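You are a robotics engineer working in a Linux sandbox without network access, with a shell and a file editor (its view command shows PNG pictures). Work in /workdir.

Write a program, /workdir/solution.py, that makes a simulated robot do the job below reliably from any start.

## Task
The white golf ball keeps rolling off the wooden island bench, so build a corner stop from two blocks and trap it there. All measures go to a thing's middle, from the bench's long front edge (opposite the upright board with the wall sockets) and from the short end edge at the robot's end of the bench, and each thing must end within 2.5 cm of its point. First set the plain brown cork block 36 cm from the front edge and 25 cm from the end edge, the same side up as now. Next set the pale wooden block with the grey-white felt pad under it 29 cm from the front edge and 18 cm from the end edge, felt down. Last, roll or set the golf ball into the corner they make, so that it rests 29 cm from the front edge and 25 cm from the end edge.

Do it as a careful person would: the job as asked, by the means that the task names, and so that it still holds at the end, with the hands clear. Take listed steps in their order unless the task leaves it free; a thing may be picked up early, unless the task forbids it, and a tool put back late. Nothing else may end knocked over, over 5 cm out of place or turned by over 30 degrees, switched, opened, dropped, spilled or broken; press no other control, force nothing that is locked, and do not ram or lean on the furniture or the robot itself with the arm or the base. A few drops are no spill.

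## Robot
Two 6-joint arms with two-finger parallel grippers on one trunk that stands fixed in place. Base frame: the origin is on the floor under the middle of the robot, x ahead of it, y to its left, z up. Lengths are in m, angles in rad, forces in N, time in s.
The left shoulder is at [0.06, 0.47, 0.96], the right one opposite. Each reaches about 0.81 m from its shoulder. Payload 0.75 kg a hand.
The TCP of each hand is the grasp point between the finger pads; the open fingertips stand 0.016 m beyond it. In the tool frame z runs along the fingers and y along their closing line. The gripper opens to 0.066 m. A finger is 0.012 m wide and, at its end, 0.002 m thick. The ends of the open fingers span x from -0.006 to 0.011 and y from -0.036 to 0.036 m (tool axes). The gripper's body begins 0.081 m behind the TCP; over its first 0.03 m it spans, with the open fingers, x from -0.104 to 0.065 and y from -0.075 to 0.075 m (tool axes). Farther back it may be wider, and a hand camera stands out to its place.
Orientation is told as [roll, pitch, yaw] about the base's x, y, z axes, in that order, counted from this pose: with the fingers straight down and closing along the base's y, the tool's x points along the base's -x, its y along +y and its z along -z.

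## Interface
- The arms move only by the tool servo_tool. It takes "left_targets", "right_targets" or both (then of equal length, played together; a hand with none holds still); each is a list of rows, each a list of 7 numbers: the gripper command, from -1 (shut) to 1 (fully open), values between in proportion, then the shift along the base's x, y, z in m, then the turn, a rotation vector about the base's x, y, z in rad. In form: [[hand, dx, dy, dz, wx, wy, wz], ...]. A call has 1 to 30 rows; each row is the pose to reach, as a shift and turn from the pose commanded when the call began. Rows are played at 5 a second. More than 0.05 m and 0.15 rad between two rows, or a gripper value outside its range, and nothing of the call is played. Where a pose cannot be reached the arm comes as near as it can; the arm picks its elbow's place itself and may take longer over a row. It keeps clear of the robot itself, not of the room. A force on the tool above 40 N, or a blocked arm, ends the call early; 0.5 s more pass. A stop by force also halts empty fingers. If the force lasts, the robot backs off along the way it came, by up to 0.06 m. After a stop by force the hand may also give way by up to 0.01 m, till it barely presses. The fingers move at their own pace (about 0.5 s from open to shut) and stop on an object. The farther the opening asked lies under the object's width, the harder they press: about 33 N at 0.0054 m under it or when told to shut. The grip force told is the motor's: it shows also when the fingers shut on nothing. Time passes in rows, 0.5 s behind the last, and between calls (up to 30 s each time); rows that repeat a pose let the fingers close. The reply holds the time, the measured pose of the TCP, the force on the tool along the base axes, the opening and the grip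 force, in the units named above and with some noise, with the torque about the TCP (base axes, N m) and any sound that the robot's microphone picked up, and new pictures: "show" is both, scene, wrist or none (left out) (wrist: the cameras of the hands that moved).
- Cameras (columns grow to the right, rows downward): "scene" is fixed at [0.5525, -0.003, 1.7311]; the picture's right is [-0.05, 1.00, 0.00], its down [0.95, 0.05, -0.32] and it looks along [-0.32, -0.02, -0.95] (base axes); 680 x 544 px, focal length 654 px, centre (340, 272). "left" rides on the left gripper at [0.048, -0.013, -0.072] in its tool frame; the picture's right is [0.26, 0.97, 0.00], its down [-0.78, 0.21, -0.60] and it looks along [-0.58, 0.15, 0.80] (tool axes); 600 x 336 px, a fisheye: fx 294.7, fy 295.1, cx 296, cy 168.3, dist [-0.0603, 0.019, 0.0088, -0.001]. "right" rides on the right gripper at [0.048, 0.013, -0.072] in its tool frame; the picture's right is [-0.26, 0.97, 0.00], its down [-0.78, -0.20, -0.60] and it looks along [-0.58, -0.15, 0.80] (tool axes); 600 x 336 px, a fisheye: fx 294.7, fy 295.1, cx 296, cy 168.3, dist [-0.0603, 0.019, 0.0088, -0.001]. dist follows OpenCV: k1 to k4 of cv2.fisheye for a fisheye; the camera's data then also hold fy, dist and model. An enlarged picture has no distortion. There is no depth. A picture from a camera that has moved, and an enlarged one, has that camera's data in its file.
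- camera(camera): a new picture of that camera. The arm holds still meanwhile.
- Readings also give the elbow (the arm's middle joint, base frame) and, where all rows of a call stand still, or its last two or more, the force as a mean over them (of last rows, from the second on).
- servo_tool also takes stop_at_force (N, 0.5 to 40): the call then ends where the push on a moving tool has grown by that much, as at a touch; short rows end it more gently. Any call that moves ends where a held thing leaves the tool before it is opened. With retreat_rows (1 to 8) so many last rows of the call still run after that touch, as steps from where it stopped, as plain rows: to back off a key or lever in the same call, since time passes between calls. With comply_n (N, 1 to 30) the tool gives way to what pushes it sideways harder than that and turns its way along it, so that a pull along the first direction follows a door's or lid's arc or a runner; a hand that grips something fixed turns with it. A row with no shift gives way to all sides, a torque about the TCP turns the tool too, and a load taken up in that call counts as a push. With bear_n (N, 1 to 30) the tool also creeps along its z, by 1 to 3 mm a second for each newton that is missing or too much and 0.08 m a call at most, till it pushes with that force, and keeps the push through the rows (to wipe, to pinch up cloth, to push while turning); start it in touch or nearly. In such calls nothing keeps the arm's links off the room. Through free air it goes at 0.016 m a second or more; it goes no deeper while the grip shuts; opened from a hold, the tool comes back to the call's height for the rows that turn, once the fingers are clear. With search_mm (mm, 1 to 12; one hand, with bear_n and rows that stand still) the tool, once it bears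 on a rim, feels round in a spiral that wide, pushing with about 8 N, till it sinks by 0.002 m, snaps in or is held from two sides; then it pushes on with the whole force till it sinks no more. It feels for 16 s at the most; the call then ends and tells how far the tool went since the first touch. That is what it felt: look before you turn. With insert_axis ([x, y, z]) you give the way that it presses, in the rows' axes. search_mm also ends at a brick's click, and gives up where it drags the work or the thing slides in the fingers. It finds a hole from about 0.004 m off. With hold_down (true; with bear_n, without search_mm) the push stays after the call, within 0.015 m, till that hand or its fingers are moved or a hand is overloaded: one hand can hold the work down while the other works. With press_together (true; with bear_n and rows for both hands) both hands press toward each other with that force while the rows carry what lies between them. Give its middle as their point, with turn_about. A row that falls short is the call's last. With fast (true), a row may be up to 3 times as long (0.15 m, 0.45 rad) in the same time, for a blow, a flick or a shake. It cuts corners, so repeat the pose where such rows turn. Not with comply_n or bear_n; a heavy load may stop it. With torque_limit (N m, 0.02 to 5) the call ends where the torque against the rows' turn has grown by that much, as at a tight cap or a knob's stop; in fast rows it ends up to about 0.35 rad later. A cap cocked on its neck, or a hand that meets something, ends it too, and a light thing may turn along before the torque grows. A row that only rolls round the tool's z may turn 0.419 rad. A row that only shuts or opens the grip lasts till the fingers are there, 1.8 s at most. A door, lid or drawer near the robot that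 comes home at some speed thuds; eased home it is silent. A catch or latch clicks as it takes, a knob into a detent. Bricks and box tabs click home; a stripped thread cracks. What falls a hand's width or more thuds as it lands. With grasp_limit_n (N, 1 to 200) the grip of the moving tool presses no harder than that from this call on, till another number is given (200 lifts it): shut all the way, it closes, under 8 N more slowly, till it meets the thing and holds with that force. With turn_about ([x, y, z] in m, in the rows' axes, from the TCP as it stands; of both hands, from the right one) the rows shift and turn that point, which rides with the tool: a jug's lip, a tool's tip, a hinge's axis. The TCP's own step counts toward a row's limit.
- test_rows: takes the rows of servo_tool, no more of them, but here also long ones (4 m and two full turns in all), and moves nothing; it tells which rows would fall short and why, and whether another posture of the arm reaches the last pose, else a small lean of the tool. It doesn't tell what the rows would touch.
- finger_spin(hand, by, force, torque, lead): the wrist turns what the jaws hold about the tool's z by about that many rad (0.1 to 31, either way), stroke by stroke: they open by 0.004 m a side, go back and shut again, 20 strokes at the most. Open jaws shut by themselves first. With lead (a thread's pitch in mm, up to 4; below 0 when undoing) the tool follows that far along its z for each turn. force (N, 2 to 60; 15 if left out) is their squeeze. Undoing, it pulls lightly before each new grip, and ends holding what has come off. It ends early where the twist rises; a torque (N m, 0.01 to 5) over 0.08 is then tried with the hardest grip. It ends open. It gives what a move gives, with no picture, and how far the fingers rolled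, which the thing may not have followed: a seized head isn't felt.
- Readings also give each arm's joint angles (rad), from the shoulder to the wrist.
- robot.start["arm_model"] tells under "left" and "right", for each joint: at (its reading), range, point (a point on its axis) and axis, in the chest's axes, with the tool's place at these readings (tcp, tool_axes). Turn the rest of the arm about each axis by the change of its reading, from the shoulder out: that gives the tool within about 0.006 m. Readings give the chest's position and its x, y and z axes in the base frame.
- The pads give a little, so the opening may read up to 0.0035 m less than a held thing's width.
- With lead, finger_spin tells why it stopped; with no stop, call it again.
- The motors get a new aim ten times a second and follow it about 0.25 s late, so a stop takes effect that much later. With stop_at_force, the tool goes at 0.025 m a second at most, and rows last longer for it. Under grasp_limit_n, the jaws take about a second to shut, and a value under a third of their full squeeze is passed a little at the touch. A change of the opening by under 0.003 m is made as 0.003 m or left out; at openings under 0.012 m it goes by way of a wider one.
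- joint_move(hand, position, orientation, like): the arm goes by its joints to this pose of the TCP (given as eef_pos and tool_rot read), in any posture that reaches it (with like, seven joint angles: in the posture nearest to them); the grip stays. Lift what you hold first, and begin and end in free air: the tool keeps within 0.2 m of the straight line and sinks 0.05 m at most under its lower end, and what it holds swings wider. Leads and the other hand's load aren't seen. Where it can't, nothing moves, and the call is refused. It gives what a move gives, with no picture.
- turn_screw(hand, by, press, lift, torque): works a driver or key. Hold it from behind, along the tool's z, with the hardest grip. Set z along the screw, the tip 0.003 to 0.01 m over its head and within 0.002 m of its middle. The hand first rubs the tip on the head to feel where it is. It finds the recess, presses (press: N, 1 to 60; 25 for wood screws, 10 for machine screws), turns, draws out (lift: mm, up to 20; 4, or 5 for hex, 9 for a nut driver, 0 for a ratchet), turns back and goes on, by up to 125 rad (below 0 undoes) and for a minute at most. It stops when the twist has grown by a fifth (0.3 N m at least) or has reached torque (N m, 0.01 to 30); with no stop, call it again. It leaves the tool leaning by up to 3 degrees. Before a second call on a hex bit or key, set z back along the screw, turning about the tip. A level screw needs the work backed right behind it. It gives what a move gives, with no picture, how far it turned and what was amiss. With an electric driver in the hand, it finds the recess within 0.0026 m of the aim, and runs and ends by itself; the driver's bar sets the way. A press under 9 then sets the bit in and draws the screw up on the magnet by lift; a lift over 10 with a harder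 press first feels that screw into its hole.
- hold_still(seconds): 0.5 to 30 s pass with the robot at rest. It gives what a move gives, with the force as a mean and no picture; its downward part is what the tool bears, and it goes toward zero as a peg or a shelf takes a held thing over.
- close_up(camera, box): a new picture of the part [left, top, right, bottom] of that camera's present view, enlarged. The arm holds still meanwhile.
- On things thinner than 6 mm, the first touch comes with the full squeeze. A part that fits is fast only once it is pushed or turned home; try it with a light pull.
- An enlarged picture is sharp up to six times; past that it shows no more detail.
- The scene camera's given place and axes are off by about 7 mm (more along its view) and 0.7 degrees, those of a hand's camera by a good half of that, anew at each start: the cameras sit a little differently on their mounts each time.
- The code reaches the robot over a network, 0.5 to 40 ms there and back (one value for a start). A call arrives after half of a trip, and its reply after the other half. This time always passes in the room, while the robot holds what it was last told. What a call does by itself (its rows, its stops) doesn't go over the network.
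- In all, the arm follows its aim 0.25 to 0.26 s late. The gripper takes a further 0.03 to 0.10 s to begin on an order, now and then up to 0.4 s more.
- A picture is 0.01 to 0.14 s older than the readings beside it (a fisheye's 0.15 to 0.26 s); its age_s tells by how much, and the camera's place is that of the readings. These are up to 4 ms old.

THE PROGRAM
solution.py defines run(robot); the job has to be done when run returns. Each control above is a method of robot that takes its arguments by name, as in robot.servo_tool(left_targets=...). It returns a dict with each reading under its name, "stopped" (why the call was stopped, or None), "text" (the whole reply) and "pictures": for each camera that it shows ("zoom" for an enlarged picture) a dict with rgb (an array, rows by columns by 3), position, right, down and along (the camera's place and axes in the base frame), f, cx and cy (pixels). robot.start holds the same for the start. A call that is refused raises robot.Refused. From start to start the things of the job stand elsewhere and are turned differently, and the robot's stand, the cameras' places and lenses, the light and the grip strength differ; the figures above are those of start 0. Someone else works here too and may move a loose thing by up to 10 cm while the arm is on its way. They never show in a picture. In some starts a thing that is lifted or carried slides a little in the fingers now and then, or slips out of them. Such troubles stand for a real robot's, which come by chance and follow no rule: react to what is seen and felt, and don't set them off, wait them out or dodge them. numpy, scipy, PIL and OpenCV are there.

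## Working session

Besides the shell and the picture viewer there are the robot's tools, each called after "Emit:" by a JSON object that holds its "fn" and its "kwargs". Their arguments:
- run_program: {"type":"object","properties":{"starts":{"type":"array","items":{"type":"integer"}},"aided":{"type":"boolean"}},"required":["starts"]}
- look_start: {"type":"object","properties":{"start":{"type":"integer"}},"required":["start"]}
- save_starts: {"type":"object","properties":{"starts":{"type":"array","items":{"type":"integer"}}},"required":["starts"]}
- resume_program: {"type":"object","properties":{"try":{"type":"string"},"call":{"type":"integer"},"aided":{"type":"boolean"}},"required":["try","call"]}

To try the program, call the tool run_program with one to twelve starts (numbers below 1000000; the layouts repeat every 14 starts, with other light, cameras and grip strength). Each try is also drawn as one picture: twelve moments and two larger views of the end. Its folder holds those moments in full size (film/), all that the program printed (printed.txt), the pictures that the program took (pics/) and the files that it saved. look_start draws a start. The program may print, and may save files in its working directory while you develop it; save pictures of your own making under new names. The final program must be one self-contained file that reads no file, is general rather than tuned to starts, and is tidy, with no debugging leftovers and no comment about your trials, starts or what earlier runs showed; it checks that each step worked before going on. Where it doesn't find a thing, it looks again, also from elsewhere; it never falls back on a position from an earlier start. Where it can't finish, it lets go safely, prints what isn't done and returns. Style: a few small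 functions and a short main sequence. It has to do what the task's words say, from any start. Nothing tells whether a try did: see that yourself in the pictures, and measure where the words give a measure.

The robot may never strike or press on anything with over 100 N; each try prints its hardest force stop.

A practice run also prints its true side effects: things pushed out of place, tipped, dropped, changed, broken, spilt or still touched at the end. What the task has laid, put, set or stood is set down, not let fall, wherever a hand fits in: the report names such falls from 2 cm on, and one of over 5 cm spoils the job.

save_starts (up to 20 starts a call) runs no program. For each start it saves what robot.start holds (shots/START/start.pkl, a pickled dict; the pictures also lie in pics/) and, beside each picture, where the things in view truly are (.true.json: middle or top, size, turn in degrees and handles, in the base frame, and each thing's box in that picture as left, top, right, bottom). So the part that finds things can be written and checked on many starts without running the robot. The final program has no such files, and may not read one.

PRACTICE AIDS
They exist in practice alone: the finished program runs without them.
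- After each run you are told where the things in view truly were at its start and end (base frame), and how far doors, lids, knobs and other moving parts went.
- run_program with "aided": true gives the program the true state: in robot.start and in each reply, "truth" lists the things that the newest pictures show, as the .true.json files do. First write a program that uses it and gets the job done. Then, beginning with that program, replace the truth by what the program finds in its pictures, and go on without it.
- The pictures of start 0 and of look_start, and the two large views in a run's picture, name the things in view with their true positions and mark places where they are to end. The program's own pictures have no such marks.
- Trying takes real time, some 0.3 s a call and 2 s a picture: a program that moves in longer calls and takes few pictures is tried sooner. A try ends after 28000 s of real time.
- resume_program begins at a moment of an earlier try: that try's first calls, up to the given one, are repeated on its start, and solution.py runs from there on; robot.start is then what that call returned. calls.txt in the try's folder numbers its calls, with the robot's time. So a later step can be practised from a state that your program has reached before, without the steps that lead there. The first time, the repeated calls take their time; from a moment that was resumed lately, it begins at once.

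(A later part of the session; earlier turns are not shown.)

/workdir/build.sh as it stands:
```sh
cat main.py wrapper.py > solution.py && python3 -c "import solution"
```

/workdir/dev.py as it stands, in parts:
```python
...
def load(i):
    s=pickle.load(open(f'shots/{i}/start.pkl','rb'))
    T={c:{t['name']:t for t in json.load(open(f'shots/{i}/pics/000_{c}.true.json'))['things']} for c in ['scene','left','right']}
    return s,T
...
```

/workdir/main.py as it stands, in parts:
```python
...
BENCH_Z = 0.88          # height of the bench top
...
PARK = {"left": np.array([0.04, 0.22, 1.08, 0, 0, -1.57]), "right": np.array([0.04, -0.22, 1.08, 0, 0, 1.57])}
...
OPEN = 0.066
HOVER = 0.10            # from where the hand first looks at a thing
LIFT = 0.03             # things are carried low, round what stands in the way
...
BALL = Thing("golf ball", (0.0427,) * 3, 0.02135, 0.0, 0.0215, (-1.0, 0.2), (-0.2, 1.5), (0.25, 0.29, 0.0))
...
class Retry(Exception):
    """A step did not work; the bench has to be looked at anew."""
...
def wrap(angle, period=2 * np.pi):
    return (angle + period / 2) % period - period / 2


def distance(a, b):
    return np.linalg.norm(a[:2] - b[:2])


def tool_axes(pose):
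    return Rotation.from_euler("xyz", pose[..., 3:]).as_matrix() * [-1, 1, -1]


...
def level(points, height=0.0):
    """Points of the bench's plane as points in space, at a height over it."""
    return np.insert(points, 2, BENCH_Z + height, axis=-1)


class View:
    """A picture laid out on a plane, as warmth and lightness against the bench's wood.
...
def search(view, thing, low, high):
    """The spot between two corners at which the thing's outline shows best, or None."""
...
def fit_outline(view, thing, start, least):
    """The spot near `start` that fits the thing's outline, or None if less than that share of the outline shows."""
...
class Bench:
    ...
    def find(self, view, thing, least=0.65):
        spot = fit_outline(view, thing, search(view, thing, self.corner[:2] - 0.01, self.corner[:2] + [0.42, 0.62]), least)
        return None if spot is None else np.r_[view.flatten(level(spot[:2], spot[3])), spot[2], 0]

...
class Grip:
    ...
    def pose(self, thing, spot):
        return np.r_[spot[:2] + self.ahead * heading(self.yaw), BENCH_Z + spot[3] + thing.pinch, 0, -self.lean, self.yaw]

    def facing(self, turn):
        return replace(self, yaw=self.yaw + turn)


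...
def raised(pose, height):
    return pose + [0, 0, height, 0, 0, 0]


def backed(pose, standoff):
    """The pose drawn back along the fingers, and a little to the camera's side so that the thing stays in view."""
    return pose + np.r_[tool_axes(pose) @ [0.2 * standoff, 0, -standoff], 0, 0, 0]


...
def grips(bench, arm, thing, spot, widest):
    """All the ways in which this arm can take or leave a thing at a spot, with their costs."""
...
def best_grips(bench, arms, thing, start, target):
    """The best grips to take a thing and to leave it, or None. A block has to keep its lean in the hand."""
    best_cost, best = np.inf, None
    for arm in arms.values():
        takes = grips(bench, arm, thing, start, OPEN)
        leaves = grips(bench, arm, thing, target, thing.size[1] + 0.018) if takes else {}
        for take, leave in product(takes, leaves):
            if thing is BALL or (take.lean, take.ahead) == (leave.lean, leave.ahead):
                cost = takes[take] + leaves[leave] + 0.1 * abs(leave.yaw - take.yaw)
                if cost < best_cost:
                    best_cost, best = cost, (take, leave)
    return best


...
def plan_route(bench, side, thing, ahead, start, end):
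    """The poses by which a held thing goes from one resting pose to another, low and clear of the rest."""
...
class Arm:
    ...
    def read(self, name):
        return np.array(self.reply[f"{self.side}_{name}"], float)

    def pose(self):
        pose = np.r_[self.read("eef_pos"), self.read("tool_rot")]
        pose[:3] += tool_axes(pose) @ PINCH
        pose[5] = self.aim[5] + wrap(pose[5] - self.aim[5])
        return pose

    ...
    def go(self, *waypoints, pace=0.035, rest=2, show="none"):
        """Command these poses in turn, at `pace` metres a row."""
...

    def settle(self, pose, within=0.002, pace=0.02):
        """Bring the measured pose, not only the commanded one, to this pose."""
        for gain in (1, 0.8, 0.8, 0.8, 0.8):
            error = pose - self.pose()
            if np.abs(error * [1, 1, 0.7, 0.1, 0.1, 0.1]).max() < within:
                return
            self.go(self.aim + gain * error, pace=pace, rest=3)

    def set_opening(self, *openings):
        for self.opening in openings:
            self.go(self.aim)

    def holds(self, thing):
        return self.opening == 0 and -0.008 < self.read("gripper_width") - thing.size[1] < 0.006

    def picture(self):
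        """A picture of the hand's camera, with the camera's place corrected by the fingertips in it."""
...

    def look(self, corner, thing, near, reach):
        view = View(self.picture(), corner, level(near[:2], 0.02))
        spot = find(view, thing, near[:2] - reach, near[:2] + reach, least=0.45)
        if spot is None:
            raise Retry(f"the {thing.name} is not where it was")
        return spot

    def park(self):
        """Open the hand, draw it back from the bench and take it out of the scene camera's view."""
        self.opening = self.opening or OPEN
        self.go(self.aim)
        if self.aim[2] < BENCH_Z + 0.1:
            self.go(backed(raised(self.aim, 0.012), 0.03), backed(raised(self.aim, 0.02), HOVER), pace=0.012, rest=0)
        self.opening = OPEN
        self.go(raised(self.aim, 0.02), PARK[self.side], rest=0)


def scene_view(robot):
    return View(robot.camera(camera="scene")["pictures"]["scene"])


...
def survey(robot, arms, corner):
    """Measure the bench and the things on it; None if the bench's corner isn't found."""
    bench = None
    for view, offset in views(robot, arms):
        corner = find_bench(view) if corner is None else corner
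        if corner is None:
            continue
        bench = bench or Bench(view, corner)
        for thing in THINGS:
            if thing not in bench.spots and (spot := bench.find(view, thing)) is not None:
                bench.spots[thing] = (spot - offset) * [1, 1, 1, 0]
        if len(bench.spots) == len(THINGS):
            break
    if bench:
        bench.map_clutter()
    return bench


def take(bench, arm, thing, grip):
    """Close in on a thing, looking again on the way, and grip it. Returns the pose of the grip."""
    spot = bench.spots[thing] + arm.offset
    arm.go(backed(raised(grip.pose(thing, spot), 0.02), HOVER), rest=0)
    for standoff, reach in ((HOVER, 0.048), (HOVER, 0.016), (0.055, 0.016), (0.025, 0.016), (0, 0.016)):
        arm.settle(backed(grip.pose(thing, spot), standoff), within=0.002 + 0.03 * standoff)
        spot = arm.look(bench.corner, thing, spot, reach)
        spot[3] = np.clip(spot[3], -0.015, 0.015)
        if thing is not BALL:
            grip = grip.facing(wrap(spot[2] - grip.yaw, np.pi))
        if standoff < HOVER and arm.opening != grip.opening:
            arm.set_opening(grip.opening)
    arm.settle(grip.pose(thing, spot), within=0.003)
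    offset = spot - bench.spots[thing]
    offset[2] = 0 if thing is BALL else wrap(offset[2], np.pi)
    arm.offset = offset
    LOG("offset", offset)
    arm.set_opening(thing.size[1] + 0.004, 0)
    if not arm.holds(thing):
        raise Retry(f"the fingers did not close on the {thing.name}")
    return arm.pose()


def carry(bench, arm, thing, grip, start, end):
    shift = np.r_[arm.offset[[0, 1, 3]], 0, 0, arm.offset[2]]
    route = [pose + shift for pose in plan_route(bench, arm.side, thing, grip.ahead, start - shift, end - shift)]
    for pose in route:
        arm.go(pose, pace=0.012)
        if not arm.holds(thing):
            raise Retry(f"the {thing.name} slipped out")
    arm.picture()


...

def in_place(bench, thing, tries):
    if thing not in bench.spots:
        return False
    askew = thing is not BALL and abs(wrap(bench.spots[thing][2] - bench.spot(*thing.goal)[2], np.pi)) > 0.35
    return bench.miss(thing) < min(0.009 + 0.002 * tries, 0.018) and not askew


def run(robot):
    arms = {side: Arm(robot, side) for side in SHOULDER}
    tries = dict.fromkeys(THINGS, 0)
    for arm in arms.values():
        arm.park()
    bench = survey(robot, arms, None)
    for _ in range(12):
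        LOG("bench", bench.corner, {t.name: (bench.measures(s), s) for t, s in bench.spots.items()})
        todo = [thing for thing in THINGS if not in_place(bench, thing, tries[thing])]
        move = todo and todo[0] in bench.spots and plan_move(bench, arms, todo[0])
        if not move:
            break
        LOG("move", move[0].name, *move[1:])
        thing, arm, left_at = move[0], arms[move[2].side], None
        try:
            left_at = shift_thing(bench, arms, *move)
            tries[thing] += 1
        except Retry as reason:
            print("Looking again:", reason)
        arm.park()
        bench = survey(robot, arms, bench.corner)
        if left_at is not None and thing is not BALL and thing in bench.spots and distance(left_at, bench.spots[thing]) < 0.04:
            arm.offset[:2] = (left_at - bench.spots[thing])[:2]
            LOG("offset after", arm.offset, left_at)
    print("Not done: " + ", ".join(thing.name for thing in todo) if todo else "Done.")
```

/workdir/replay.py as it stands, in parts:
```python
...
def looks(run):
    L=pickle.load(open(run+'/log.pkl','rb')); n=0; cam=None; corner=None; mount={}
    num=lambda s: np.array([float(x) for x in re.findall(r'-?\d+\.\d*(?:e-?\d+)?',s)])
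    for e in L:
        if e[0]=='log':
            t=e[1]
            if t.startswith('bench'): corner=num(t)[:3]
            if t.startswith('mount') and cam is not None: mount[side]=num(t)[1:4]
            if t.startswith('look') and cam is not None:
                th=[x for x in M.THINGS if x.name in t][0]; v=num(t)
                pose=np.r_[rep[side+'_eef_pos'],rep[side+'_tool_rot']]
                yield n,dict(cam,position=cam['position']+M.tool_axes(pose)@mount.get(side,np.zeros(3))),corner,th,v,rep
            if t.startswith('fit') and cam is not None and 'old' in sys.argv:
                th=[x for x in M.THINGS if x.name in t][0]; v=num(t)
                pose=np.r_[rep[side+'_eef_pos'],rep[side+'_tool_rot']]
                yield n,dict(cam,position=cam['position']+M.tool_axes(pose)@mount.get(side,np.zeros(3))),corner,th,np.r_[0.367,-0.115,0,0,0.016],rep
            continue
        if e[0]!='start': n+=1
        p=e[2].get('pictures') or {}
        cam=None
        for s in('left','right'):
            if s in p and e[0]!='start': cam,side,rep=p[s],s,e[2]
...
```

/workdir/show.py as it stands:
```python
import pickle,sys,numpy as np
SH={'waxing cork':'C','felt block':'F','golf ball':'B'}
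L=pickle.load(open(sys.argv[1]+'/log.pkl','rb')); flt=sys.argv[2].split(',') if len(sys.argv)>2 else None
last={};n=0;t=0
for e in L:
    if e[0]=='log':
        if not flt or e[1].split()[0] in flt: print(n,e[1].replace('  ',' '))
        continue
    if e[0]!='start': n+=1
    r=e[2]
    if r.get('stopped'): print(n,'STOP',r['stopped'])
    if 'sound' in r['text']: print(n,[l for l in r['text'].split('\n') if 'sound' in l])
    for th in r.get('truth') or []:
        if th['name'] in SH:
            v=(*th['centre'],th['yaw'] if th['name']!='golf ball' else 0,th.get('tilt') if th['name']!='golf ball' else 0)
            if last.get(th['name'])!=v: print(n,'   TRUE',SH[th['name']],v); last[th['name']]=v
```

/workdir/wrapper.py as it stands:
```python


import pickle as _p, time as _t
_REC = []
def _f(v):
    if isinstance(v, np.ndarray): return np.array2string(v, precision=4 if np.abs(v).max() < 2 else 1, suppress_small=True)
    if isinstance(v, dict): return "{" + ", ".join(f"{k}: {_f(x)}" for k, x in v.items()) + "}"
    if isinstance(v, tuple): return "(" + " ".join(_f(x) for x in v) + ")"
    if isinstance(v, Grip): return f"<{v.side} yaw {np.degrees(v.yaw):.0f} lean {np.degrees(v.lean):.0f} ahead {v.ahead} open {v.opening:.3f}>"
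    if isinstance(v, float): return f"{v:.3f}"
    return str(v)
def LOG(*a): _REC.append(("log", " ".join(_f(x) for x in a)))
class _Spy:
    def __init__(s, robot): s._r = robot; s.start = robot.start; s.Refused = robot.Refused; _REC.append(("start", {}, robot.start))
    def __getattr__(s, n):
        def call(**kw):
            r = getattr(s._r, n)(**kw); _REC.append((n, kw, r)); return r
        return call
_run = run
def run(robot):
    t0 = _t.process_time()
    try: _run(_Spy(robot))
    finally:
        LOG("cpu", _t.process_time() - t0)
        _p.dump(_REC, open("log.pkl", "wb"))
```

```bash
cd /workdir && python3 - <<'EOF'
s=open('main.py').read()
a=s.index('    def look(self'); b=s.index('    def park(self)')
s=s[:a]+'''    def look(self, corner, thing, near, reach=0.0):
        """The thing's spot as this hand sees it: close to `near`, or anywhere within `reach` of that."""
        view = View(self.picture(), corner, level(near[:2], 0.02))
        LOG("look", thing.name, near, float(reach))
        spot = fit_outline(view, thing, search(view, thing, near[:2] - reach, near[:2] + reach) if reach else near, 0.5)
        if spot is None:
            raise Retry(f"the {thing.name} is not where it was")
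        return spot

'''+s[b:]
s=s.replace("bench.spots[thing] = (spot - offset) * [1, 1, 1, 0]","bench.spots[thing] = (spot - offset) * [1, 1, 1, 0]")
a=s.index('def take('); b=s.index('def carry(')
s=s[:a]+'''def confirm(robot, bench, things):
    """Give up the step if the scene camera shows one of these things away from its spot."""
    view = scene_view(robot)
    for thing in things:
        spot = bench.find(view, thing, least=0.8)
        if spot is not None and distance(spot, bench.spots[thing]) > 0.012:
            raise Retry(f"the {thing.name} has been moved")


def take(bench, arm, thing, grip):
    """Close in on a thing, looking again on the way, and grip it. Returns the pose of the grip."""
    expected = bench.spots[thing] + arm.offset
    hover = backed(grip.pose(thing, expected), HOVER)
    arm.go(raised(hover, 0.02), rest=0)
    arm.settle(hover, within=0.006)
    spot = arm.look(bench.corner, thing, expected, reach=0.048)
    if distance(spot, expected) > 0.02:
        arm.park()
        confirm(arm.robot, bench, [thing])
        arm.offset[:2] = (spot - bench.spots[thing])[:2]
        raise Retry(f"the {arm.side} hand finds the {thing.name} away from where the scene camera shows it")
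    for standoff in (HOVER, 0.06, 0.03):
        if thing is not BALL:
            grip = grip.facing(wrap(spot[2] - grip.yaw, np.pi))
        arm.settle(backed(grip.pose(thing, spot), standoff), within=0.002 + 0.03 * standoff)
        spot = arm.look(bench.corner, thing, spot)
        if standoff < HOVER and arm.opening != grip.opening:
            arm.set_opening(grip.opening)
    confirm(arm.robot, bench, [other for other in bench.spots if other is not thing])
    arm.settle(grip.pose(thing, spot), within=0.003)
    arm.offset = spot - bench.spots[thing]
    arm.offset[2] = 0 if thing is BALL else wrap(arm.offset[2], np.pi)
    LOG("offset", arm.offset)
    arm.set_opening(thing.size[1] + 0.004, 0)
    LOG("grip", (arm.pose() - grip.pose(thing, spot)) * 1000, arm.read("gripper_width") * 1.0, arm.read("grasp_force") * 1.0)
    if not arm.holds(thing):
        raise Retry(f"the fingers did not close on the {thing.name}")
    return arm.pose()


'''+s[b:]
s=s.replace("for _ in range(12):\n        LOG","for _ in range(8):\n        LOG")
open('main.py','w').write(s)
EOF
sh build.sh
```

```text
(no output)
```

Emit:
{"fn": "run_program", "kwargs": {"starts": [2], "aided": true}}

```text
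start 2: the program ran to its end; ended at 178 s after 112 calls; force stops 0; side effects: none; picture: runs/008_start2/film.png
truly, at the start (base frame, m): waxing cork middle [0.365, -0.113, 0.897], turned -90.0 degrees; island bench top top [1.35, 0.055, 0.88], turned -90.0 degrees; felt block middle [0.329, 0.06, 0.899], turned 0.0 degrees; golf ball middle [0.353, -0.033, 0.901], turned 175.0 degrees; pack charger middle [0.4, 0.265, 0.906], turned 0.0 degrees; cell test button middle [0.565, 0.215, 0.962], slid to -0.0 (shut 0.0, open 0.005); cell tester probe middle [0.6, 0.306, 1.1], turned to 0.0 degrees (shut 0.0, open 90.0); pack charger cord middle [0.463, 0.417, 0.919]; cell tester middle [0.6, 0.248, 0.952], turned 0.0 degrees; green d cell middle [0.65, 0.055, 0.91], turned 0.0 degrees; pack charger plug middle [0.49, 0.485, 1.01], turned 0.0 degrees
truly, at the end (base frame, m): waxing cork middle [0.498, 0.085, 0.897], turned -1.0 degrees; island bench top top [1.35, 0.055, 0.88], turned -90.0 degrees; felt block middle [0.429, 0.023, 0.899], turned -89.0 degrees; golf ball middle [0.5, 0.02, 0.901], turned 164.0 degrees; pack charger middle [0.4, 0.265, 0.906], turned 0.0 degrees
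truly, parts that move: cell test button slides from 0 (shut) to 5 (open) mm: -0 at the start, -0 to -0 on the way, -0 at the end; cell tester probe turns from 0 (shut) to 90 (open) degrees: 0 at the start, 0 to 0 on the way, 0 at the end; soldering station switch turns from 0 (shut) to 50 (open) degrees: -0 at the start, -0 to -0 on the way, -0 at the end
Done.
```

```bash
cd /workdir && python3 show.py runs/008_start2 move,offset,grip,down,bench,cpu | cut -c1-230
```

```text
0    TRUE C (0.365, -0.113, 0.897, -90.0, 0)
0    TRUE F (0.329, 0.06, 0.899, 0.0, 0)
0    TRUE B (0.353, -0.033, 0.901, 0, 0)
5 bench [ 0.2472 -0.2835 -0.01 ] {cork block: ([0.1134 0.1591] [ 0.3621 -0.1255 1.5563 0.  ]), felt block: ([0.0745 0.3301] [ 0.325  0.0458 -0.0128 0.  ]), golf ball: ([0.0988 0.2381] [ 0.3484 -0.0464 0.0075 0.  ])}
5 move cork block [ 0.5008 0.074 -0.01  0.  ] <left yaw -91 lean 35 ahead -0.012 open 0.066> <left yaw -1 lean 35 ahead -0.012 open 0.063>
24 offset [ 0.0036 0.0106 0.0248 -0.006 ]
26    TRUE C (0.364, -0.113, 0.898, -90.0, 0)
26 grip [ -2.6  0.4 -7.6 -14.  6.9  2.8] 0.044 32.800
27    TRUE C (0.36, -0.111, 0.911, -91.0, 2)
28    TRUE C (0.402, -0.104, 0.926, -46.0, 2)
29    TRUE C (0.497, 0.084, 0.909, -1.0, 4)
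31    TRUE C (0.5, 0.086, 0.913, 0.0, 2)
32    TRUE C (0.5, 0.086, 0.911, 0.0, 2)
32 down [ 0.8 2. 10.8 -2. -5.1 10.2] 29.520 [ 14.4 -16.  -2.1]
33    TRUE C (0.499, 0.087, 0.909, 0.0, 2)
33 down [-0.1 2.5 8.1 -4. -7.1 10.2] 25.520 [ 9.2 -12.2 -1.5]
34    TRUE C (0.499, 0.085, 0.909, 0.0, 2)
34 down [ -0.2  0.8  8.4 -11. -12.1 14.2] 21.520 [ 4.5 -7.2 -1.2]
35    TRUE C (0.499, 0.084, 0.908, 0.0, 2)
35 down [ -0.4  0.  7.7 -19. -15.1 18.2] 17.520 [ 6.7 -11.1  2.1]
36    TRUE C (0.498, 0.085, 0.908, 0.0, 2)
37    TRUE C (0.498, 0.085, 0.897, 0.0, 0)
43 offset after [ 0.0092 0.0161 0.0248 -0.006 ] [0.5029 0.0856 0.021 0.0017]
43 bench [ 0.2472 -0.2835 -0.01 ] {cork block: ([0.2429 0.3555] [0.4936 0.0695 0.0032 0.  ]), felt block: ([0.0745 0.3301] [ 0.325  0.0458 -0.0061 0.  ]), golf ball: ([0.099 0.2381] [ 0.3486 -0.0463 -0.0198 0.  ])}
43 move felt block [0.4301 0.0047 1.5608 0.  ] <left yaw -0 lean 15 ahead 0 open 0.066> <left yaw -91 lean 15 ahead 0 open 0.058>
54 offset [ 0.0113 0.0197 0.0238 -0.0022]
55    TRUE F (0.329, 0.061, 0.899, 0.0, 0)
56    TRUE F (0.329, 0.063, 0.899, 0.0, 0)
56 grip [ 0.1 0.2 -0.9 -3. -0.2 -6. ] 0.039 32.900
57    TRUE F (0.327, 0.067, 0.91, 0.0, 2)
58    TRUE F (0.381, 0.049, 0.93, -45.0, 2)
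59    TRUE F (0.436, 0.029, 0.93, -90.0, 3)
61    TRUE F (0.443, 0.026, 0.919, -90.0, 3)
62    TRUE C (0.498, 0.085, 0.897, -1.0, 0)
62    TRUE F (0.442, 0.028, 0.911, -90.0, 3)
63    TRUE F (0.44, 0.027, 0.911, -90.0, 3)
64    TRUE F (0.44, 0.026, 0.913, -90.0, 3)
65    TRUE F (0.44, 0.025, 0.913, -90.0, 3)
65 down [-0.1 -0.9 11.1 2.  3.8 2. ] 10.798 [ 5.9 -5.4 4.9]
66    TRUE F (0.44, 0.026, 0.909, -90.0, 3)
66 down [-0.2 -0.6 7.  2.  3.8 4. ] 6.798 [ 5.2 -4.5 4.9]
67    TRUE F (0.44, 0.026, 0.906, -90.0, 3)
67 down [-0.2 -0.7 3.6 2.  3.8 5. ] 2.798 [ 4.4 -5.  5. ]
68    TRUE F (0.44, 0.026, 0.903, -90.0, 3)
68 down [-0.3 -0.6 0.6 5.  3.8 4. ] -1.202 [ 4.7 -3.7 5.9]
69    TRUE F (0.44, 0.026, 0.901, -90.0, 3)
69 down [ 0. -0.5 -1.1 5.  1.8 4. ] -5.202 [ 8.1 -7.6 10.2]
70    TRUE F (0.44, 0.025, 0.899, -90.0, 1)
70 down [ 0. -1.7 -3.  7. -7.2 7. ] -9.202 [ 15.7 -14.5 15.4]
71    TRUE F (0.44, 0.024, 0.899, -90.0, 1)
71 down [ 0.  -1.9 -3.1  7. -21.2  5. ] -13.202 [ 13. -15.  16.9]
72 down [ 0.1 -2.2 -3.2 11. -26.2  4. ] -17.202 [ 12.7 -12.8 18.1]
73    TRUE F (0.44, 0.025, 0.899, -90.0, 1)
74    TRUE F (0.44, 0.025, 0.899, -90.0, 0)
80 offset after [ 0.006  0.0122 0.0238 -0.0022] [ 0.4406 0.0229 -1.553 -0.0054]
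80 bench [ 0.2472 -0.2835 -0.01 ] {cork block: ([0.2435 0.3559] [ 0.4942 0.0699 -0.0027 0.  ]), felt block: ([0.1845 0.296 ] [0.4346 0.0106 1.5608 0.  ]), golf ball: ([0.0989 0.2381] [ 0.3485 -0.0463 0.0003 0.  ])}
80 move golf ball [ 0.5001 0.004 -0.01  0.  ] <right yaw 39 lean 0 ahead 0 open 0.066> <right yaw 30 lean 30 ahead 0 open 0.055>
91 offset [ 0.003  0.0174 0.   -0.0015]
93 grip [ 1.7 0.3 -1.5 -2.  2.  8.1] 0.039 33.100
94    TRUE B (0.348, -0.038, 0.911, 0, 0)
95    TRUE B (0.512, -0.097, 0.927, 0, 0)
96    TRUE B (0.497, 0.014, 0.924, 0, 0)
98    TRUE B (0.502, 0.019, 0.915, 0, 0)
99    TRUE B (0.5, 0.02, 0.912, 0, 0)
100    TRUE B (0.5, 0.02, 0.908, 0, 0)
100 down [ 0.2 1.2 8.4 2. -0.4 -0.5] 11.622 [7.6 8. 5.2]
101    TRUE B (0.499, 0.02, 0.903, 0, 0)
101 down [-0.6 0.8 3.5 2.  1.6 -0.5] 7.622 [7.1 9.2 5.2]
102    TRUE B (0.499, 0.02, 0.901, 0, 0)
102 down [-0.4 1.4 1.5 2. -0.4 -0.5] 3.622 [4.7 6.4 4.8]
103    TRUE B (0.501, 0.021, 0.901, 0, 0)
103 down [ 1.  2.3  1.2  2. -12.4  3.5] -0.378 [16.4 19. 11.7]
104 down [ 1.5  2.6  1.  2. -19.4  3.5] -4.378 [14.4 18.9 13.3]
105    TRUE B (0.5, 0.02, 0.901, 0, 0)
106    TRUE F (0.439, 0.026, 0.899, -90.0, 0)
107    TRUE F (0.438, 0.028, 0.899, -89.0, 0)
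110    TRUE F (0.429, 0.023, 0.899, -89.0, 0)
112 bench [ 0.2472 -0.2835 -0.01 ] {cork block: ([0.2436 0.356 ] [ 0.4943 0.07  -0.001  0.  ]), felt block: ([0.1732 0.2946] [0.4234 0.0094 1.5859 0.  ]), golf ball: ([0.2436 0.2911] [0.4936 0.0052 0.029 0.  ])}
112 cpu 13.109
```

View /workdir/runs/008_start2/film.png

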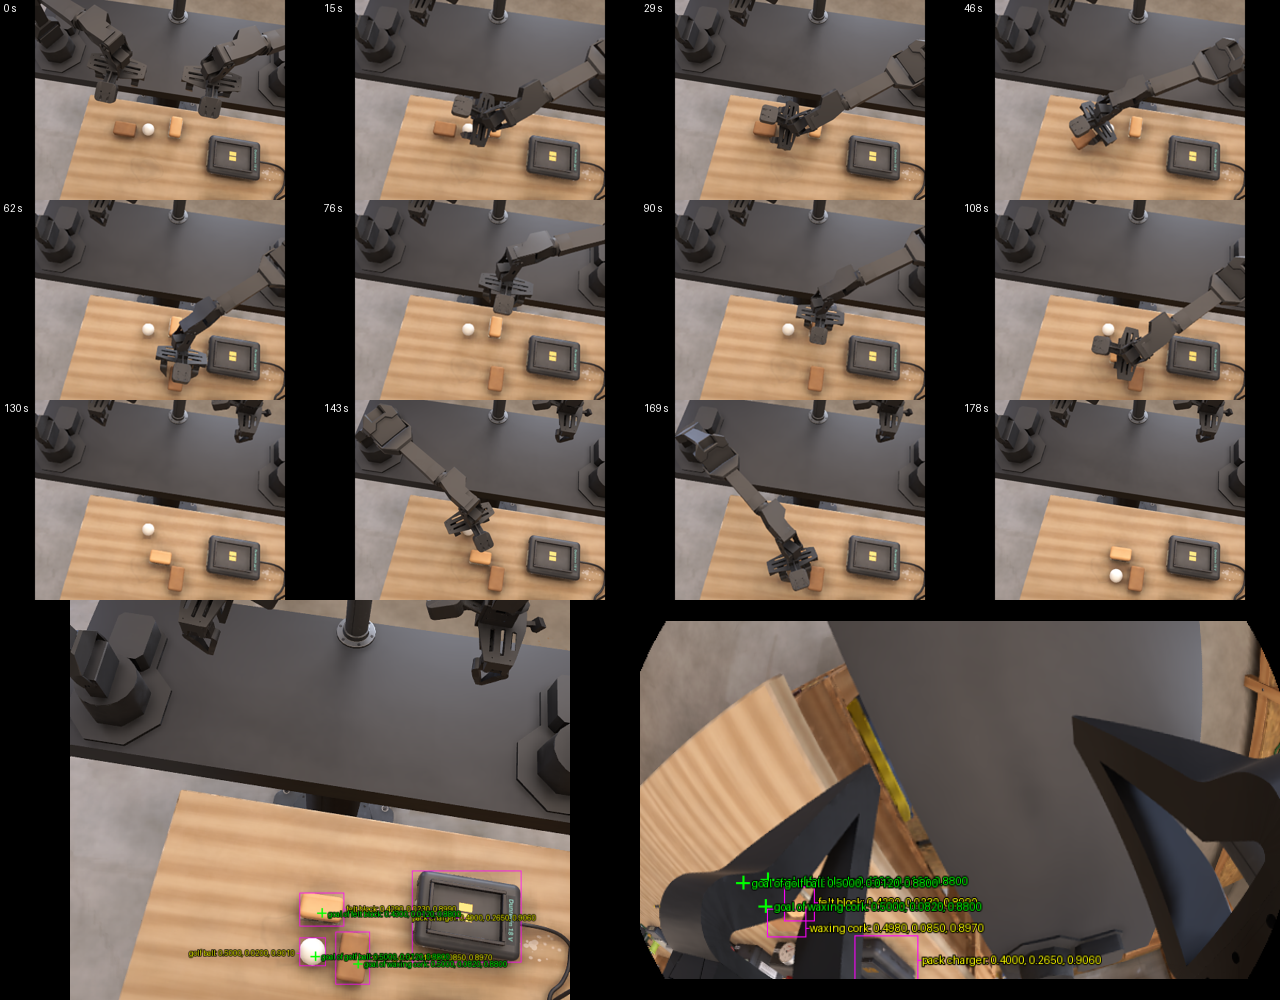

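```bash
cd /workdir && cat > trace.py <<'EOF'
import pickle,sys,numpy as np
import main as M
from scipy.spatial.transform import Rotation as R
np.set_printoptions(precision=1,suppress=True,linewidth=200,floatmode='fixed')
L=pickle.load(open(sys.argv[1]+'/log.pkl','rb')); a,b=int(sys.argv[2]),int(sys.argv[3]); n=0; aim={}; prev={}
def meas(r,s): return np.array(r[s+'_eef_pos']),M.tool_axes(np.r_[0,0,0,r[s+'_tool_rot']])
for e in L:
    if e[0]=='log': continue
    if e[0]=='start':
        for s in('left','right'): aim[s]=meas(e[2],s); prev[s]=aim[s]
        continue
    n+=1
    for s in('left','right'):
        rows=e[1].get(s+'_targets')
        if rows:
            r=np.array(rows[-1]); aim[s]=(aim[s][0]+r[1:4],R.from_rotvec(r[4:]).as_matrix()@aim[s][1]); m=meas(e[2],s)
            if e[2]['stopped']: aim[s]=m
            if a<=n<=b: print(n,s[0],len(rows),'cmd',r[1:4]*1e3,'moved',(m[0]-prev[s][0])*1e3,'lag',(m[0]-aim[s][0])*1e3,np.degrees(R.from_matrix(m[1]@aim[s][1].T).as_rotvec()),'z%.0f'%((m[0][2]-.88)*1e3),'F',np.array(e[2][s+'_contact_force']).round().astype(int),'w%.0f'%(e[2][s+'_gripper_width']*1e3))
            prev[s]=m
EOF
python3 trace.py runs/008_start2 6 40
```

```text
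6 l 13 cmd [ 323.4 -256.4  -84.7] moved [ 317.5 -250.9  -88.9] lag [-5.8  4.2 -3.2] [ 0.8  1.5 -0.5] z117 F [-13  15  -4] w66
7 l 4 cmd [  5.8  -4.2 -16.8] moved [  7.4  -5.1 -11.3] lag [-4.1  3.3  2.4] [ 0.4  1.3 -0.7] z106 F [0 0 6] w66
8 l 1 cmd [0.0 0.0 0.0] moved [ 0.0  0.1 -0.3] lag [-4.1  3.4  2.1] [ 0.4  1.3 -0.7] z106 F [-1  0  5] w66
9 l 4 cmd [  0.2  12.6 -14.3] moved [  0.4  12.7 -33.8] lag [ -3.9   3.5 -17.5] [ 1.5  2.2 -0.8] z72 F [ 12 -16   0] w66
10 l 4 cmd [-0.2 -0.1 15.6] moved [ 1.1 -0.1  6.6] lag [ -2.6   3.5 -26.5] [ 2.0  2.7 -0.6] z78 F [-1  0 -9] w66
11 l 4 cmd [-1.1 -0.0 10.3] moved [ 0.0  0.0 10.9] lag [ -1.6   3.5 -25.9] [ 2.1  2.7 -0.6] z89 F [ 3 -4 -7] w66
12 l 1 cmd [0.0 0.0 0.0] moved [ 0.0 -0.1  0.4] lag [ -1.6   3.4 -25.5] [ 2.0  2.7 -0.7] z90 F [ 3 -4 -6] w66
13 l 5 cmd [ -1.1 -29.9 -26.5] moved [ -1.6 -27.8  -4.5] lag [-2.1  5.5 -3.5] [ 0.7  1.5 -0.5] z85 F [-10  16   0] w66
14 l 4 cmd [  0.4  -1.7 -17.6] moved [  1.6  -2.5 -16.5] lag [-0.8  4.7 -2.4] [ 0.3  1.3 -0.3] z69 F [-9 12  0] w66
15 l 4 cmd [-0.9  0.3 -4.4] moved [-0.3 -0.3 -4.7] lag [-0.2  4.1 -2.7] [ 0.3  1.3 -0.3] z64 F [-5  8  0] w66
16 l 1 cmd [0.0 0.0 0.0] moved [ 0.0 -0.1 -0.1] lag [-0.2  4.0 -2.8] [ 0.5  1.3 -0.3] z64 F [-5  8  0] w66
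17 l 5 cmd [ -1.0 -21.1 -19.8] moved [ -2.8 -19.4 -20.1] lag [-2.1  5.7 -3.1] [ 0.6  1.4 -1.0] z44 F [-11  18   0] w66
18 l 1 cmd [0.0 0.0 0.0] moved [ 0.0 -0.2  0.1] lag [-2.1  5.5 -3.0] [ 0.6  1.4 -1.0] z44 F [-10  18   0] w66
20 l 5 cmd [  2.1 -24.5 -20.0] moved [  4.5 -27.7 -18.8] lag [ 0.4  2.3 -1.8] [ 0.2  1.3 -0.9] z25 F [-15  23  -1] w66
21 l 4 cmd [-1.9  2.5 -1.0] moved [-1.8  2.2 -6.1] lag [ 0.5  1.9 -7.0] [ 0.7  1.4 -0.8] z19 F [0 2 0] w66
22 l 4 cmd [-0.5  0.8  3.9] moved [-0.1  0.3 -0.4] lag [  0.9   1.5 -11.3] [ 1.1  1.6 -0.6] z18 F [ 5 -6 -1] w66
23 l 4 cmd [-0.4  0.5  4.2] moved [-1.6  1.4 -3.3] lag [ -0.2   2.3 -18.8] [ 1.8  2.0 -0.3] z15 F [ 14 -19  -1] w66
24 l 4 cmd [ 0.9 -0.6  6.9] moved [-1.4 -0.2  0.0] lag [ -2.5   2.7 -25.7] [ 2.2  2.5 -0.5] z15 F [ 13 -20  -2] w66
25 l 3 cmd [0.0 0.0 0.0] moved [-0.2 -0.2  0.5] lag [ -2.7   2.5 -25.2] [ 2.1  2.6 -0.6] z16 F [  7 -12  -4] w49
26 l 3 cmd [0.0 0.0 0.0] moved [0.1 0.0 0.5] lag [ -2.6   2.5 -24.7] [ 2.0  2.6 -0.7] z16 F [  7 -11  -1] w44
27 l 5 cmd [-2.6  2.5  5.3] moved [-3.3  2.6 13.7] lag [ -3.3   2.6 -16.3] [ 1.5  1.7 -0.9] z30 F [-9 13 -6] w44
28 l 22 cmd [34.4  3.4  3.8] moved [36.7  3.5 17.6] lag [-1.0  2.7 -2.5] [-0.0  0.6 -0.5] z47 F [-12  24  -3] w44
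29 l 22 cmd [ 94.6 183.2   3.8] moved [ 93.7 180.7 -15.4] lag [ -1.9   0.2 -21.7] [ 1.3  1.7 -0.9] z32 F [ 6 -8 -6] w44
30 l 1 cmd [0.0 0.0 0.0] moved [0.0 0.1 0.2] lag [ -1.9   0.3 -21.5] [ 1.3  1.7 -0.9] z32 F [ 6 -7 -6] w44
31 l 7 cmd [ 1.9 -0.3  3.5] moved [2.9 1.2 3.7] lag [ -0.9   1.8 -21.3] [ 1.2  1.6 -0.5] z36 F [ 15 -18  -2] w44
32 l 3 cmd [-0.5 -0.7 -4.0] moved [-0.2  0.5 -1.4] lag [ -0.6   3.0 -18.7] [ 1.2  1.5 -0.3] z35 F [ 14 -16  -2] w44
33 l 3 cmd [ 0.0  0.0 -4.0] moved [-0.9  0.5 -2.7] lag [ -1.5   3.5 -17.4] [ 1.1  1.3 -0.4] z32 F [  9 -12  -2] w44
34 l 3 cmd [ 0.0 -1.2 -4.0] moved [-0.2 -1.6  0.3] lag [ -1.8   3.2 -13.1] [ 0.7  1.0 -0.4] z32 F [ 4 -7 -1] w44
35 l 3 cmd [ 0.0  0.0 -4.0] moved [-0.2 -0.8 -0.7] lag [-2.0  2.4 -9.8] [ 0.4  0.9 -0.4] z31 F [  7 -11   2] w44
36 l 3 cmd [0.0 0.0 8.0] moved [-1.0  0.9  0.0] lag [ -3.0   3.3 -17.8] [ 1.0  1.2 -0.6] z31 F [-4  4 -7] w44
37 l 3 cmd [0.0 0.0 0.0] moved [ 0.3 -0.1  1.3] lag [ -2.7   3.2 -16.5] [ 1.1  1.2 -0.5] z33 F [ 0  0 -5] w47
38 l 3 cmd [0.0 0.0 0.0] moved [0.2 0.0 0.7] lag [ -2.5   3.2 -15.8] [ 1.1  1.2 -0.5] z33 F [-1  3 -4] w63
39 l 1 cmd [0.0 0.0 0.0] moved [ 0.0 -0.1  0.2] lag [ -2.5   3.1 -15.6] [ 1.0  1.2 -0.5] z34 F [-1  2 -5] w63
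40 l 3 cmd [0.0 0.0 0.0] moved [-0.1 -0.2  0.3] lag [ -2.6   2.9 -15.3] [ 1.0  1.1 -0.5] z34 F [ 1  2 -5] w63
```

```bash
cd /workdir && python3 - <<'EOF'
s=open('main.py').read()
a=s.index('    def settle(self'); b=s.index('    def set_opening(')
s=s[:a]+'''    def settle(self, pose, within, pace=0.02):
        """Bring the measured pose, not only the commanded one, to this pose."""
        for gain in [1] + [0.8] * 7:
            error = pose - self.pose()
            if np.abs(error * [1, 1, 0.6, 0.1, 0.1, 0.1]).max() < within:
                return
            self.go(self.aim + error * [gain, gain, 1, gain, gain, gain], pace=pace, rest=3)

'''+s[b:]
a=s.index('    def park(self)'); b=s.index('def scene_view(')
s=s[:a]+'''    def park(self):
        """Open the hand, lift it off the bench and take it out of the scene camera's view."""
        if self.opening == 0:
            self.set_opening(min(self.read("gripper_width") + 0.012, OPEN))
        if self.aim[2] < BENCH_Z + 0.1:
            clear = raised(self.pose(), LIFT + 0.01)
            self.go(clear, backed(clear, HOVER), pace=0.012, rest=0)
        self.opening = OPEN
        self.go(PARK[self.side] + [0, 0, max(self.aim[2] - PARK[self.side][2], 0), 0, 0, 0], rest=0)


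'''+s[b:]
a=s.index('    arm.settle(grip.pose(thing, spot), within=0.003)'); b=s.index('def in_place(')
s=s[:a]+'''    arm.settle(grip.pose(thing, spot), within=0.003)
    arm.offset = spot - bench.spots[thing]
    arm.offset[2] = 0 if thing is BALL else wrap(arm.offset[2], np.pi)
    LOG("offset", arm.offset)
    arm.set_opening(thing.size[1] + 0.004, 0)
    LOG("grip", (arm.pose() - grip.pose(thing, spot)) * 1000, arm.read("gripper_width") * 1.0, arm.read("grasp_force") * 1.0)
    if not arm.holds(thing):
        raise Retry(f"the fingers did not close on the {thing.name}")
    return (arm.pose() - grip.pose(thing, spot))[:3] @ tool_axes(arm.pose()) * [1, 0, 1]


def carry(bench, arm, thing, grip, end):
    shift = np.r_[arm.offset[[0, 1, 3]], 0, 0, arm.offset[2]]
    start = arm.pose()
    start[2] = end[2]
    for pose in plan_route(bench, arm.side, thing, grip.ahead, start - shift, end - shift):
        arm.go(pose + shift, pace=0.012)
        if not arm.holds(thing):
            raise Retry(f"the {thing.name} slipped out")


def lower(arm, thing, pose):
    """Lower the held thing until the bench bears it: the tool stays behind its command and sinks no more."""
    arm.settle(raised(pose, 0.018), within=0.004, pace=0.008)
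    stalls = 0
    for _ in range(25):
        before = arm.pose()
        arm.go(raised(arm.aim, -0.004) + (pose - before) * [0.5, 0.5, 0, 0, 0, 0] * (stalls == 0))
        if not arm.holds(thing):
            raise Retry(f"the {thing.name} slipped out")
        now = arm.pose()[2]
        stalls = stalls + 1 if before[2] - now < 0.0015 else 0
        LOG("down", (arm.pose() - pose) * 1000, (arm.aim - pose)[2] * 1000, arm.read("contact_force"))
        if stalls >= 2 and now - arm.aim[2] > 0.006 + np.clip(now - pose[2], 0, 0.012):
            break
    if now - pose[2] > 0.022:
        raise Retry(f"something lies under the {thing.name}")
    arm.go(raised(arm.aim, 0.008))


def shift_thing(bench, arms, thing, target, take_grip, leave_grip):
    arm = arms[take_grip.side]
    slack = take(bench, arm, thing, take_grip)
    start = arm.pose()
    end = leave_grip.facing(arm.offset[2]).pose(thing, target + arm.offset)
    end[:3] += tool_axes(end) @ slack
    try:
        carry(bench, arm, thing, leave_grip, end)
        lower(arm, thing, end)
    except Retry:
        if arm.holds(thing):
            carry(bench, arm, thing, take_grip, start)
            lower(arm, thing, start)
        raise
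    arm.set_opening(thing.size[1] + 0.002, leave_grip.opening)


'''+s[b:]
s=s.replace("and grip it. Returns the pose of the grip.","and grip it. Returns how far off the grip sits (tool axes).")
s=s.replace("leaves = grips(bench, arm, thing, target, thing.size[1] + 0.018)","leaves = grips(bench, arm, thing, target, thing.size[1] + 0.014)")
a=s.index('        thing, arm, left_at = move[0]'); b=s.index('    print("Not done')
s=s[:a]+'''        try:
            shift_thing(bench, arms, *move)
            tries[move[0]] += 1
        except Retry as reason:
            print("Looking again:", reason)
        arms[move[2].side].park()
        bench = survey(robot, arms, bench.corner)
'''+s[b:]
s=s.replace("for _ in range(8):\n        LOG","for _ in range(14):\n        LOG")
open('main.py','w').write(s)
EOF
cat > score.py <<'EOF'
"""score.py RUN... : summary per run from log.pkl (aided: true tracks)"""
import pickle,sys,numpy as np,glob,re
SH={'waxing cork':'C','felt block':'F','golf ball':'B'}
for d in sorted(sum((glob.glob(a) for a in sys.argv[1:]),[])):
    L=pickle.load(open(d+'/log.pkl','rb')); n=0; last={}; cur=None; out=[]; held=False; tr={}
    for e in L:
        if e[0]=='log':
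            t=e[1]
            if t.startswith('move'):
                cur=t.split()[1][0].upper().replace('G','B'); g=re.findall(r'<(\w)\w+ yaw (\S+) lean (\S+) ahead (\S+)',t)
                out.append(f"\n  {n} {cur} {g[0][0]} {g[0][1]}/{g[0][2]}>{g[1][1]}/{g[1][2]}"); held=False
            if t.startswith('grip'): held=True; v=re.findall(r'-?\d+\.\d*',t); out.append('grip(%.0f,%.0f,%.0f) w%s'%(*map(float,v[:3]),v[6]))
            if t.startswith('offset'): v=re.findall(r'-?\d+\.\d*(?:e-\d+)?',t); out.append('off(%.0f,%.0f,%.0f)'%tuple(1e3*float(v[i]) for i in(0,1,3)))
            if t.startswith('bench'):
                v=re.findall(r'(\w+) \w+: \(\[\s*(\S+)\s+(\S+?)\s*\]',t); G={'cork':(.25,.36),'felt':(.18,.29),'golf':(.25,.29)}
                m={k:(1e3*(float(a)-G[k][0]),1e3*(float(b)-G[k][1])) for k,a,b in v}
                out.append('| '+' '.join('%s(%.0f,%.0f)'%(k[0],*x) for k,x in m.items() if np.hypot(*x)<45)+('' if len(m)==3 else ' MISSING'))
            if t.startswith('fit'):
                sh=float(t.split()[-1])
                if sh<0.65 and lastlook: out.append(f'[{n} share {sh:.2f}]')
            lastlook=t.startswith('look')
            continue
        if e[0]!='start': n+=1
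        r=e[2]
        if r.get('stopped'): out.append(f"[{n} STOP {r['stopped'][:50]}]")
        for l in r['text'].split('\n'):
            if 'sound' in l: out.append(f'[{n} {l[:50]}]')
        for th in r.get('truth') or []:
            k=SH.get(th['name'],th['name']); c=np.array(th['centre']) if 'centre' in th else None
            if c is None or k not in 'CFB': continue
            if k in last and np.linalg.norm(c-last[k])>0.0025:
                if k!=cur or not held: out.append('[%d %s moved %.0f,%.0f,%.0f]'%(n,k,*(c-last[k])*1e3))
                last[k]=c
            last.setdefault(k,c)
    print(d,n,'calls',' '.join(out))
EOF
sh build.sh
```

```text
(no output)
```

Emit:
{"fn": "run_program", "kwargs": {"starts": [0,1,3,4], "aided": true}}

```text
start 0: the program ran to its end; ended at 178 s after 109 calls; force stops 0; side effects: none; picture: runs/009_start0/film.png
truly, at the start (base frame, m): waxing cork middle [0.398, -0.098, 0.897], turned -90.0 degrees; island bench top top [1.4, 0.055, 0.88], turned -90.0 degrees; felt block middle [0.371, 0.046, 0.899], turned 0.0 degrees; golf ball middle [0.328, -0.019, 0.901], turned 151.0 degrees; pack charger middle [0.45, 0.265, 0.906], turned 0.0 degrees; cell test button middle [0.615, 0.215, 0.962], slid to -0.0 (shut 0.0, open 0.005); pack charger cord middle [0.513, 0.417, 0.919]; cell tester probe middle [0.65, 0.306, 1.1], turned to 0.0 degrees (shut 0.0, open 90.0); cell tester middle [0.65, 0.248, 0.952], turned 0.0 degrees
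truly, at the end (base frame, m): waxing cork middle [0.549, 0.091, 0.897], turned 3.0 degrees; island bench top top [1.4, 0.055, 0.88], turned -90.0 degrees; felt block middle [0.487, 0.017, 0.899], turned -94.0 degrees; golf ball middle [0.328, -0.019, 0.901], turned 151.0 degrees
truly, parts that move: cell test button slides from 0 (shut) to 5 (open) mm: -0 at the start, -0 to -0 on the way, -0 at the end; cell tester probe turns from 0 (shut) to 90 (open) degrees: 0 at the start, 0 to 0 on the way, 0 at the end; soldering station switch turns from 0 (shut) to 50 (open) degrees: -0 at the start, -0 to -0 on the way, -0 at the end
Looking again: the cork block is not where it was
Not done: golf ball

start 1: the program ran to its end; ended at 176 s after 102 calls; force stops 0; side effects: none; picture: runs/009_start1/film.png
truly, at the start (base frame, m): waxing cork middle [0.389, -0.072, 0.897], turned -90.0 degrees; island bench top top [1.35, 0.155, 0.88], turned -90.0 degrees; felt block middle [0.295, 0.078, 0.899], turned 0.0 degrees; golf ball middle [0.426, 0.039, 0.901], turned -173.0 degrees; pack charger middle [0.4, 0.365, 0.906], turned 0.0 degrees; cell test button middle [0.565, 0.315, 0.962], slid to -0.0 (shut 0.0, open 0.005); cell tester probe middle [0.6, 0.406, 1.1], turned to 0.0 degrees (shut 0.0, open 90.0); cell tester middle [0.6, 0.348, 0.952], turned 0.0 degrees; pack charger cord middle [0.463, 0.517, 0.919]; green d cell middle [0.65, 0.155, 0.91], turned 0.0 degrees
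truly, at the end (base frame, m): waxing cork middle [0.502, 0.19, 0.897], turned 2.0 degrees; island bench top top [1.35, 0.155, 0.88], turned -90.0 degrees; felt block middle [0.441, 0.119, 0.899], turned -90.0 degrees; golf ball middle [0.51, 0.112, 0.901], turned -73.0 degrees; pack charger middle [0.4, 0.365, 0.906], turned 0.0 degrees
truly, parts that move: cell test button slides from 0 (shut) to 5 (open) mm: -0 at the start, -0 to -0 on the way, -0 at the end; cell tester probe turns from 0 (shut) to 90 (open) degrees: 0 at the start, 0 to 0 on the way, 0 at the end; soldering station switch turns from 0 (shut) to 50 (open) degrees: -0 at the start, -0 to -0 on the way, -0 at the end
Done.

start 3: the program ran to its end; ended at 223 s after 137 calls; force stops 0; side effects: none; picture: runs/009_start3/film.png
truly, at the start (base frame, m): waxing cork middle [0.391, -0.232, 0.897], turned -90.0 degrees; island bench top top [1.35, 0.055, 0.88], turned -90.0 degrees; felt block middle [0.347, 0.129, 0.899], turned 0.0 degrees; golf ball middle [0.294, -0.091, 0.901], turned 40.0 degrees; pack charger middle [0.4, 0.265, 0.906], turned 0.0 degrees; cell test button middle [0.565, 0.215, 0.962], slid to -0.0 (shut 0.0, open 0.005); cell tester probe middle [0.6, 0.306, 1.1], turned to 0.0 degrees (shut 0.0, open 90.0); pack charger cord middle [0.463, 0.417, 0.919]; cell tester middle [0.6, 0.248, 0.952], turned 0.0 degrees; green d cell middle [0.65, 0.055, 0.91], turned 0.0 degrees
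truly, at the end (base frame, m): waxing cork middle [0.508, 0.083, 0.897], turned -1.0 degrees; island bench top top [1.35, 0.055, 0.88], turned -90.0 degrees; felt block middle [0.429, 0.027, 0.899], turned -88.0 degrees; golf ball middle [0.51, 0.012, 0.901], turned 28.0 degrees; pack charger middle [0.4, 0.265, 0.906], turned 0.0 degrees
truly, parts that move: cell test button slides from 0 (shut) to 5 (open) mm: -0 at the start, -0 to -0 on the way, -0 at the end; cell tester probe turns from 0 (shut) to 90 (open) degrees: 0 at the start, 0 to 0 on the way, 0 at the end; batteries drawer slides from 0 (shut) to 336 (open) mm: 0 at the start, 0 to 0 on the way, 0 at the end; soldering station switch turns from 0 (shut) to 50 (open) degrees: -0 at the start, -0 to -0 on the way, -0 at the end
Looking again: the cork block is not where it was
Done.

start 4: the program ran to its end; ended at 292 s after 168 calls; force stops 0; side effects: none; picture: runs/009_start4/film.png
truly, at the start (base frame, m): waxing cork middle [0.333, -0.239, 0.897], turned -90.0 degrees; island bench top top [1.35, 0.055, 0.88], turned -90.0 degrees; felt block middle [0.303, 0.099, 0.899], turned 0.0 degrees; golf ball middle [0.294, 0.034, 0.901], turned -122.0 degrees; pack charger middle [0.4, 0.265, 0.906], turned 0.0 degrees; cell test button middle [0.565, 0.215, 0.962], slid to -0.0 (shut 0.0, open 0.005); cell tester probe middle [0.6, 0.306, 1.1], turned to 0.0 degrees (shut 0.0, open 90.0); pack charger cord middle [0.463, 0.417, 0.919]; cell tester middle [0.6, 0.248, 0.952], turned 0.0 degrees; pack charger plug middle [0.49, 0.485, 1.01], turned 0.0 degrees; green d cell middle [0.65, 0.055, 0.91], turned 0.0 degrees
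truly, at the end (base frame, m): waxing cork middle [0.506, 0.087, 0.897], turned -179.0 degrees; island bench top top [1.35, 0.055, 0.88], turned -90.0 degrees; felt block middle [0.439, 0.019, 0.899], turned -90.0 degrees; golf ball middle [0.506, 0.016, 0.901], turned -157.0 degrees; pack charger middle [0.4, 0.265, 0.906], turned 0.0 degrees
truly, parts that move: cell test button slides from 0 (shut) to 5 (open) mm: -0 at the start, -0 to -0 on the way, -0 at the end; cell tester probe turns from 0 (shut) to 90 (open) degrees: 0 at the start, 0 to 0 on the way, 0 at the end; batteries drawer slides from 0 (shut) to 336 (open) mm: 0 at the start, 0 to 0 on the way, 0 at the end; soldering station switch turns from 0 (shut) to 50 (open) degrees: -0 at the start, -0 to -0 on the way, -0 at the end
Looking again: the cork block is not where it was
Looking again: the cork block is not where it was
Looking again: the cork block is not where it was
Looking again: the cork block is not where it was
Looking again: the cork block is not where it was
Looking again: the left hand finds the cork block away from where the scene camera shows it
Done.
```

```bash
cd /workdir && python3 score.py 'runs/009*'
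```

```text
runs/009_start0 109 calls |  
  3 C l -90/35>1/35 [7 C moved 54,-4,0] |  
  11 C r 91/5>91/5 off(-7,5,-6) grip(-2,-1,-2) w0.044 |  
  48 C l -88/30>1/30 off(-9,-7,-2) [61 C moved 3,0,0] grip(1,-2,2) w0.044 | c(-3,2) 
  78 F l 1/30>-89/30 off(-4,-9,1) grip(1,-2,-0) w0.039 | c(-3,2) f(5,-1)
runs/009_start1 102 calls |  
  3 C l -89/35>1/35 off(-9,4,-7) grip(1,-1,0) w0.044 | c(-4,8) 
  37 F l 1/0>-89/0 off(-1,8,-4) grip(1,-0,-1) w0.039 | c(-4,8) f(6,6) 
  67 B l -84/10>13/15 off(-4,1,-6) [78 B moved 4,0,0] grip(1,-1,-0) w0.040 | c(-4,8) f(6,6) g(5,-1)
runs/009_start3 137 calls |  
  3 C r 89/5>89/5 [9 C moved -67,20,0] |  
  13 C r 90/5>89/5 off(-6,13,-4) grip(-1,1,-2) w0.044 |  
  43 C l -89/20>-1/20 off(-7,14,-2) grip(0,1,-0) w0.044 | c(4,-6) 
  75 F l -1/35>-91/35 off(-4,22,-4) [88 F moved 0,3,0] grip(-0,2,-2) w0.039 | c(4,-6) f(-6,9) 
  106 B r 40/0>29/35 off(-7,19,-6) grip(0,-1,1) w0.041 | c(4,-6) f(-6,9) g(4,-6)
runs/009_start4 168 calls |  
  3 C r 90/0>-0/0 [9 C moved 66,46,0] |  
  13 C r 90/0>-0/0 off(-2,5,-6) [26 C moved 3,1,0] grip(1,-0,-2) w0.044 |  
  44 C l 2/20>-0/20 [47 share 0.47] |  
  49 C l 1/20>-0/20 [52 share 0.46] |  
  54 C l 1/20>-0/20 [57 share 0.48] |  
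  59 C l 2/20>-0/20 [62 share 0.49] |  
  64 C l 2/20>-0/20 [67 share 0.50] |  
  71 C l 1/15>-0/15 off(5,5,-3) [84 C moved 0,4,0] grip(0,1,0) w0.044 | c(5,1) 
  105 F l -0/20>-90/20 off(4,5,-2) grip(1,1,-2) w0.039 | c(5,1) f(7,4) 
  138 B r 48/5>13/35 off(-2,4,-5) [150 B moved 2,-2,0] grip(-1,-3,-4) w0.039 | c(5,1) f(7,3) g(2,-1)
```

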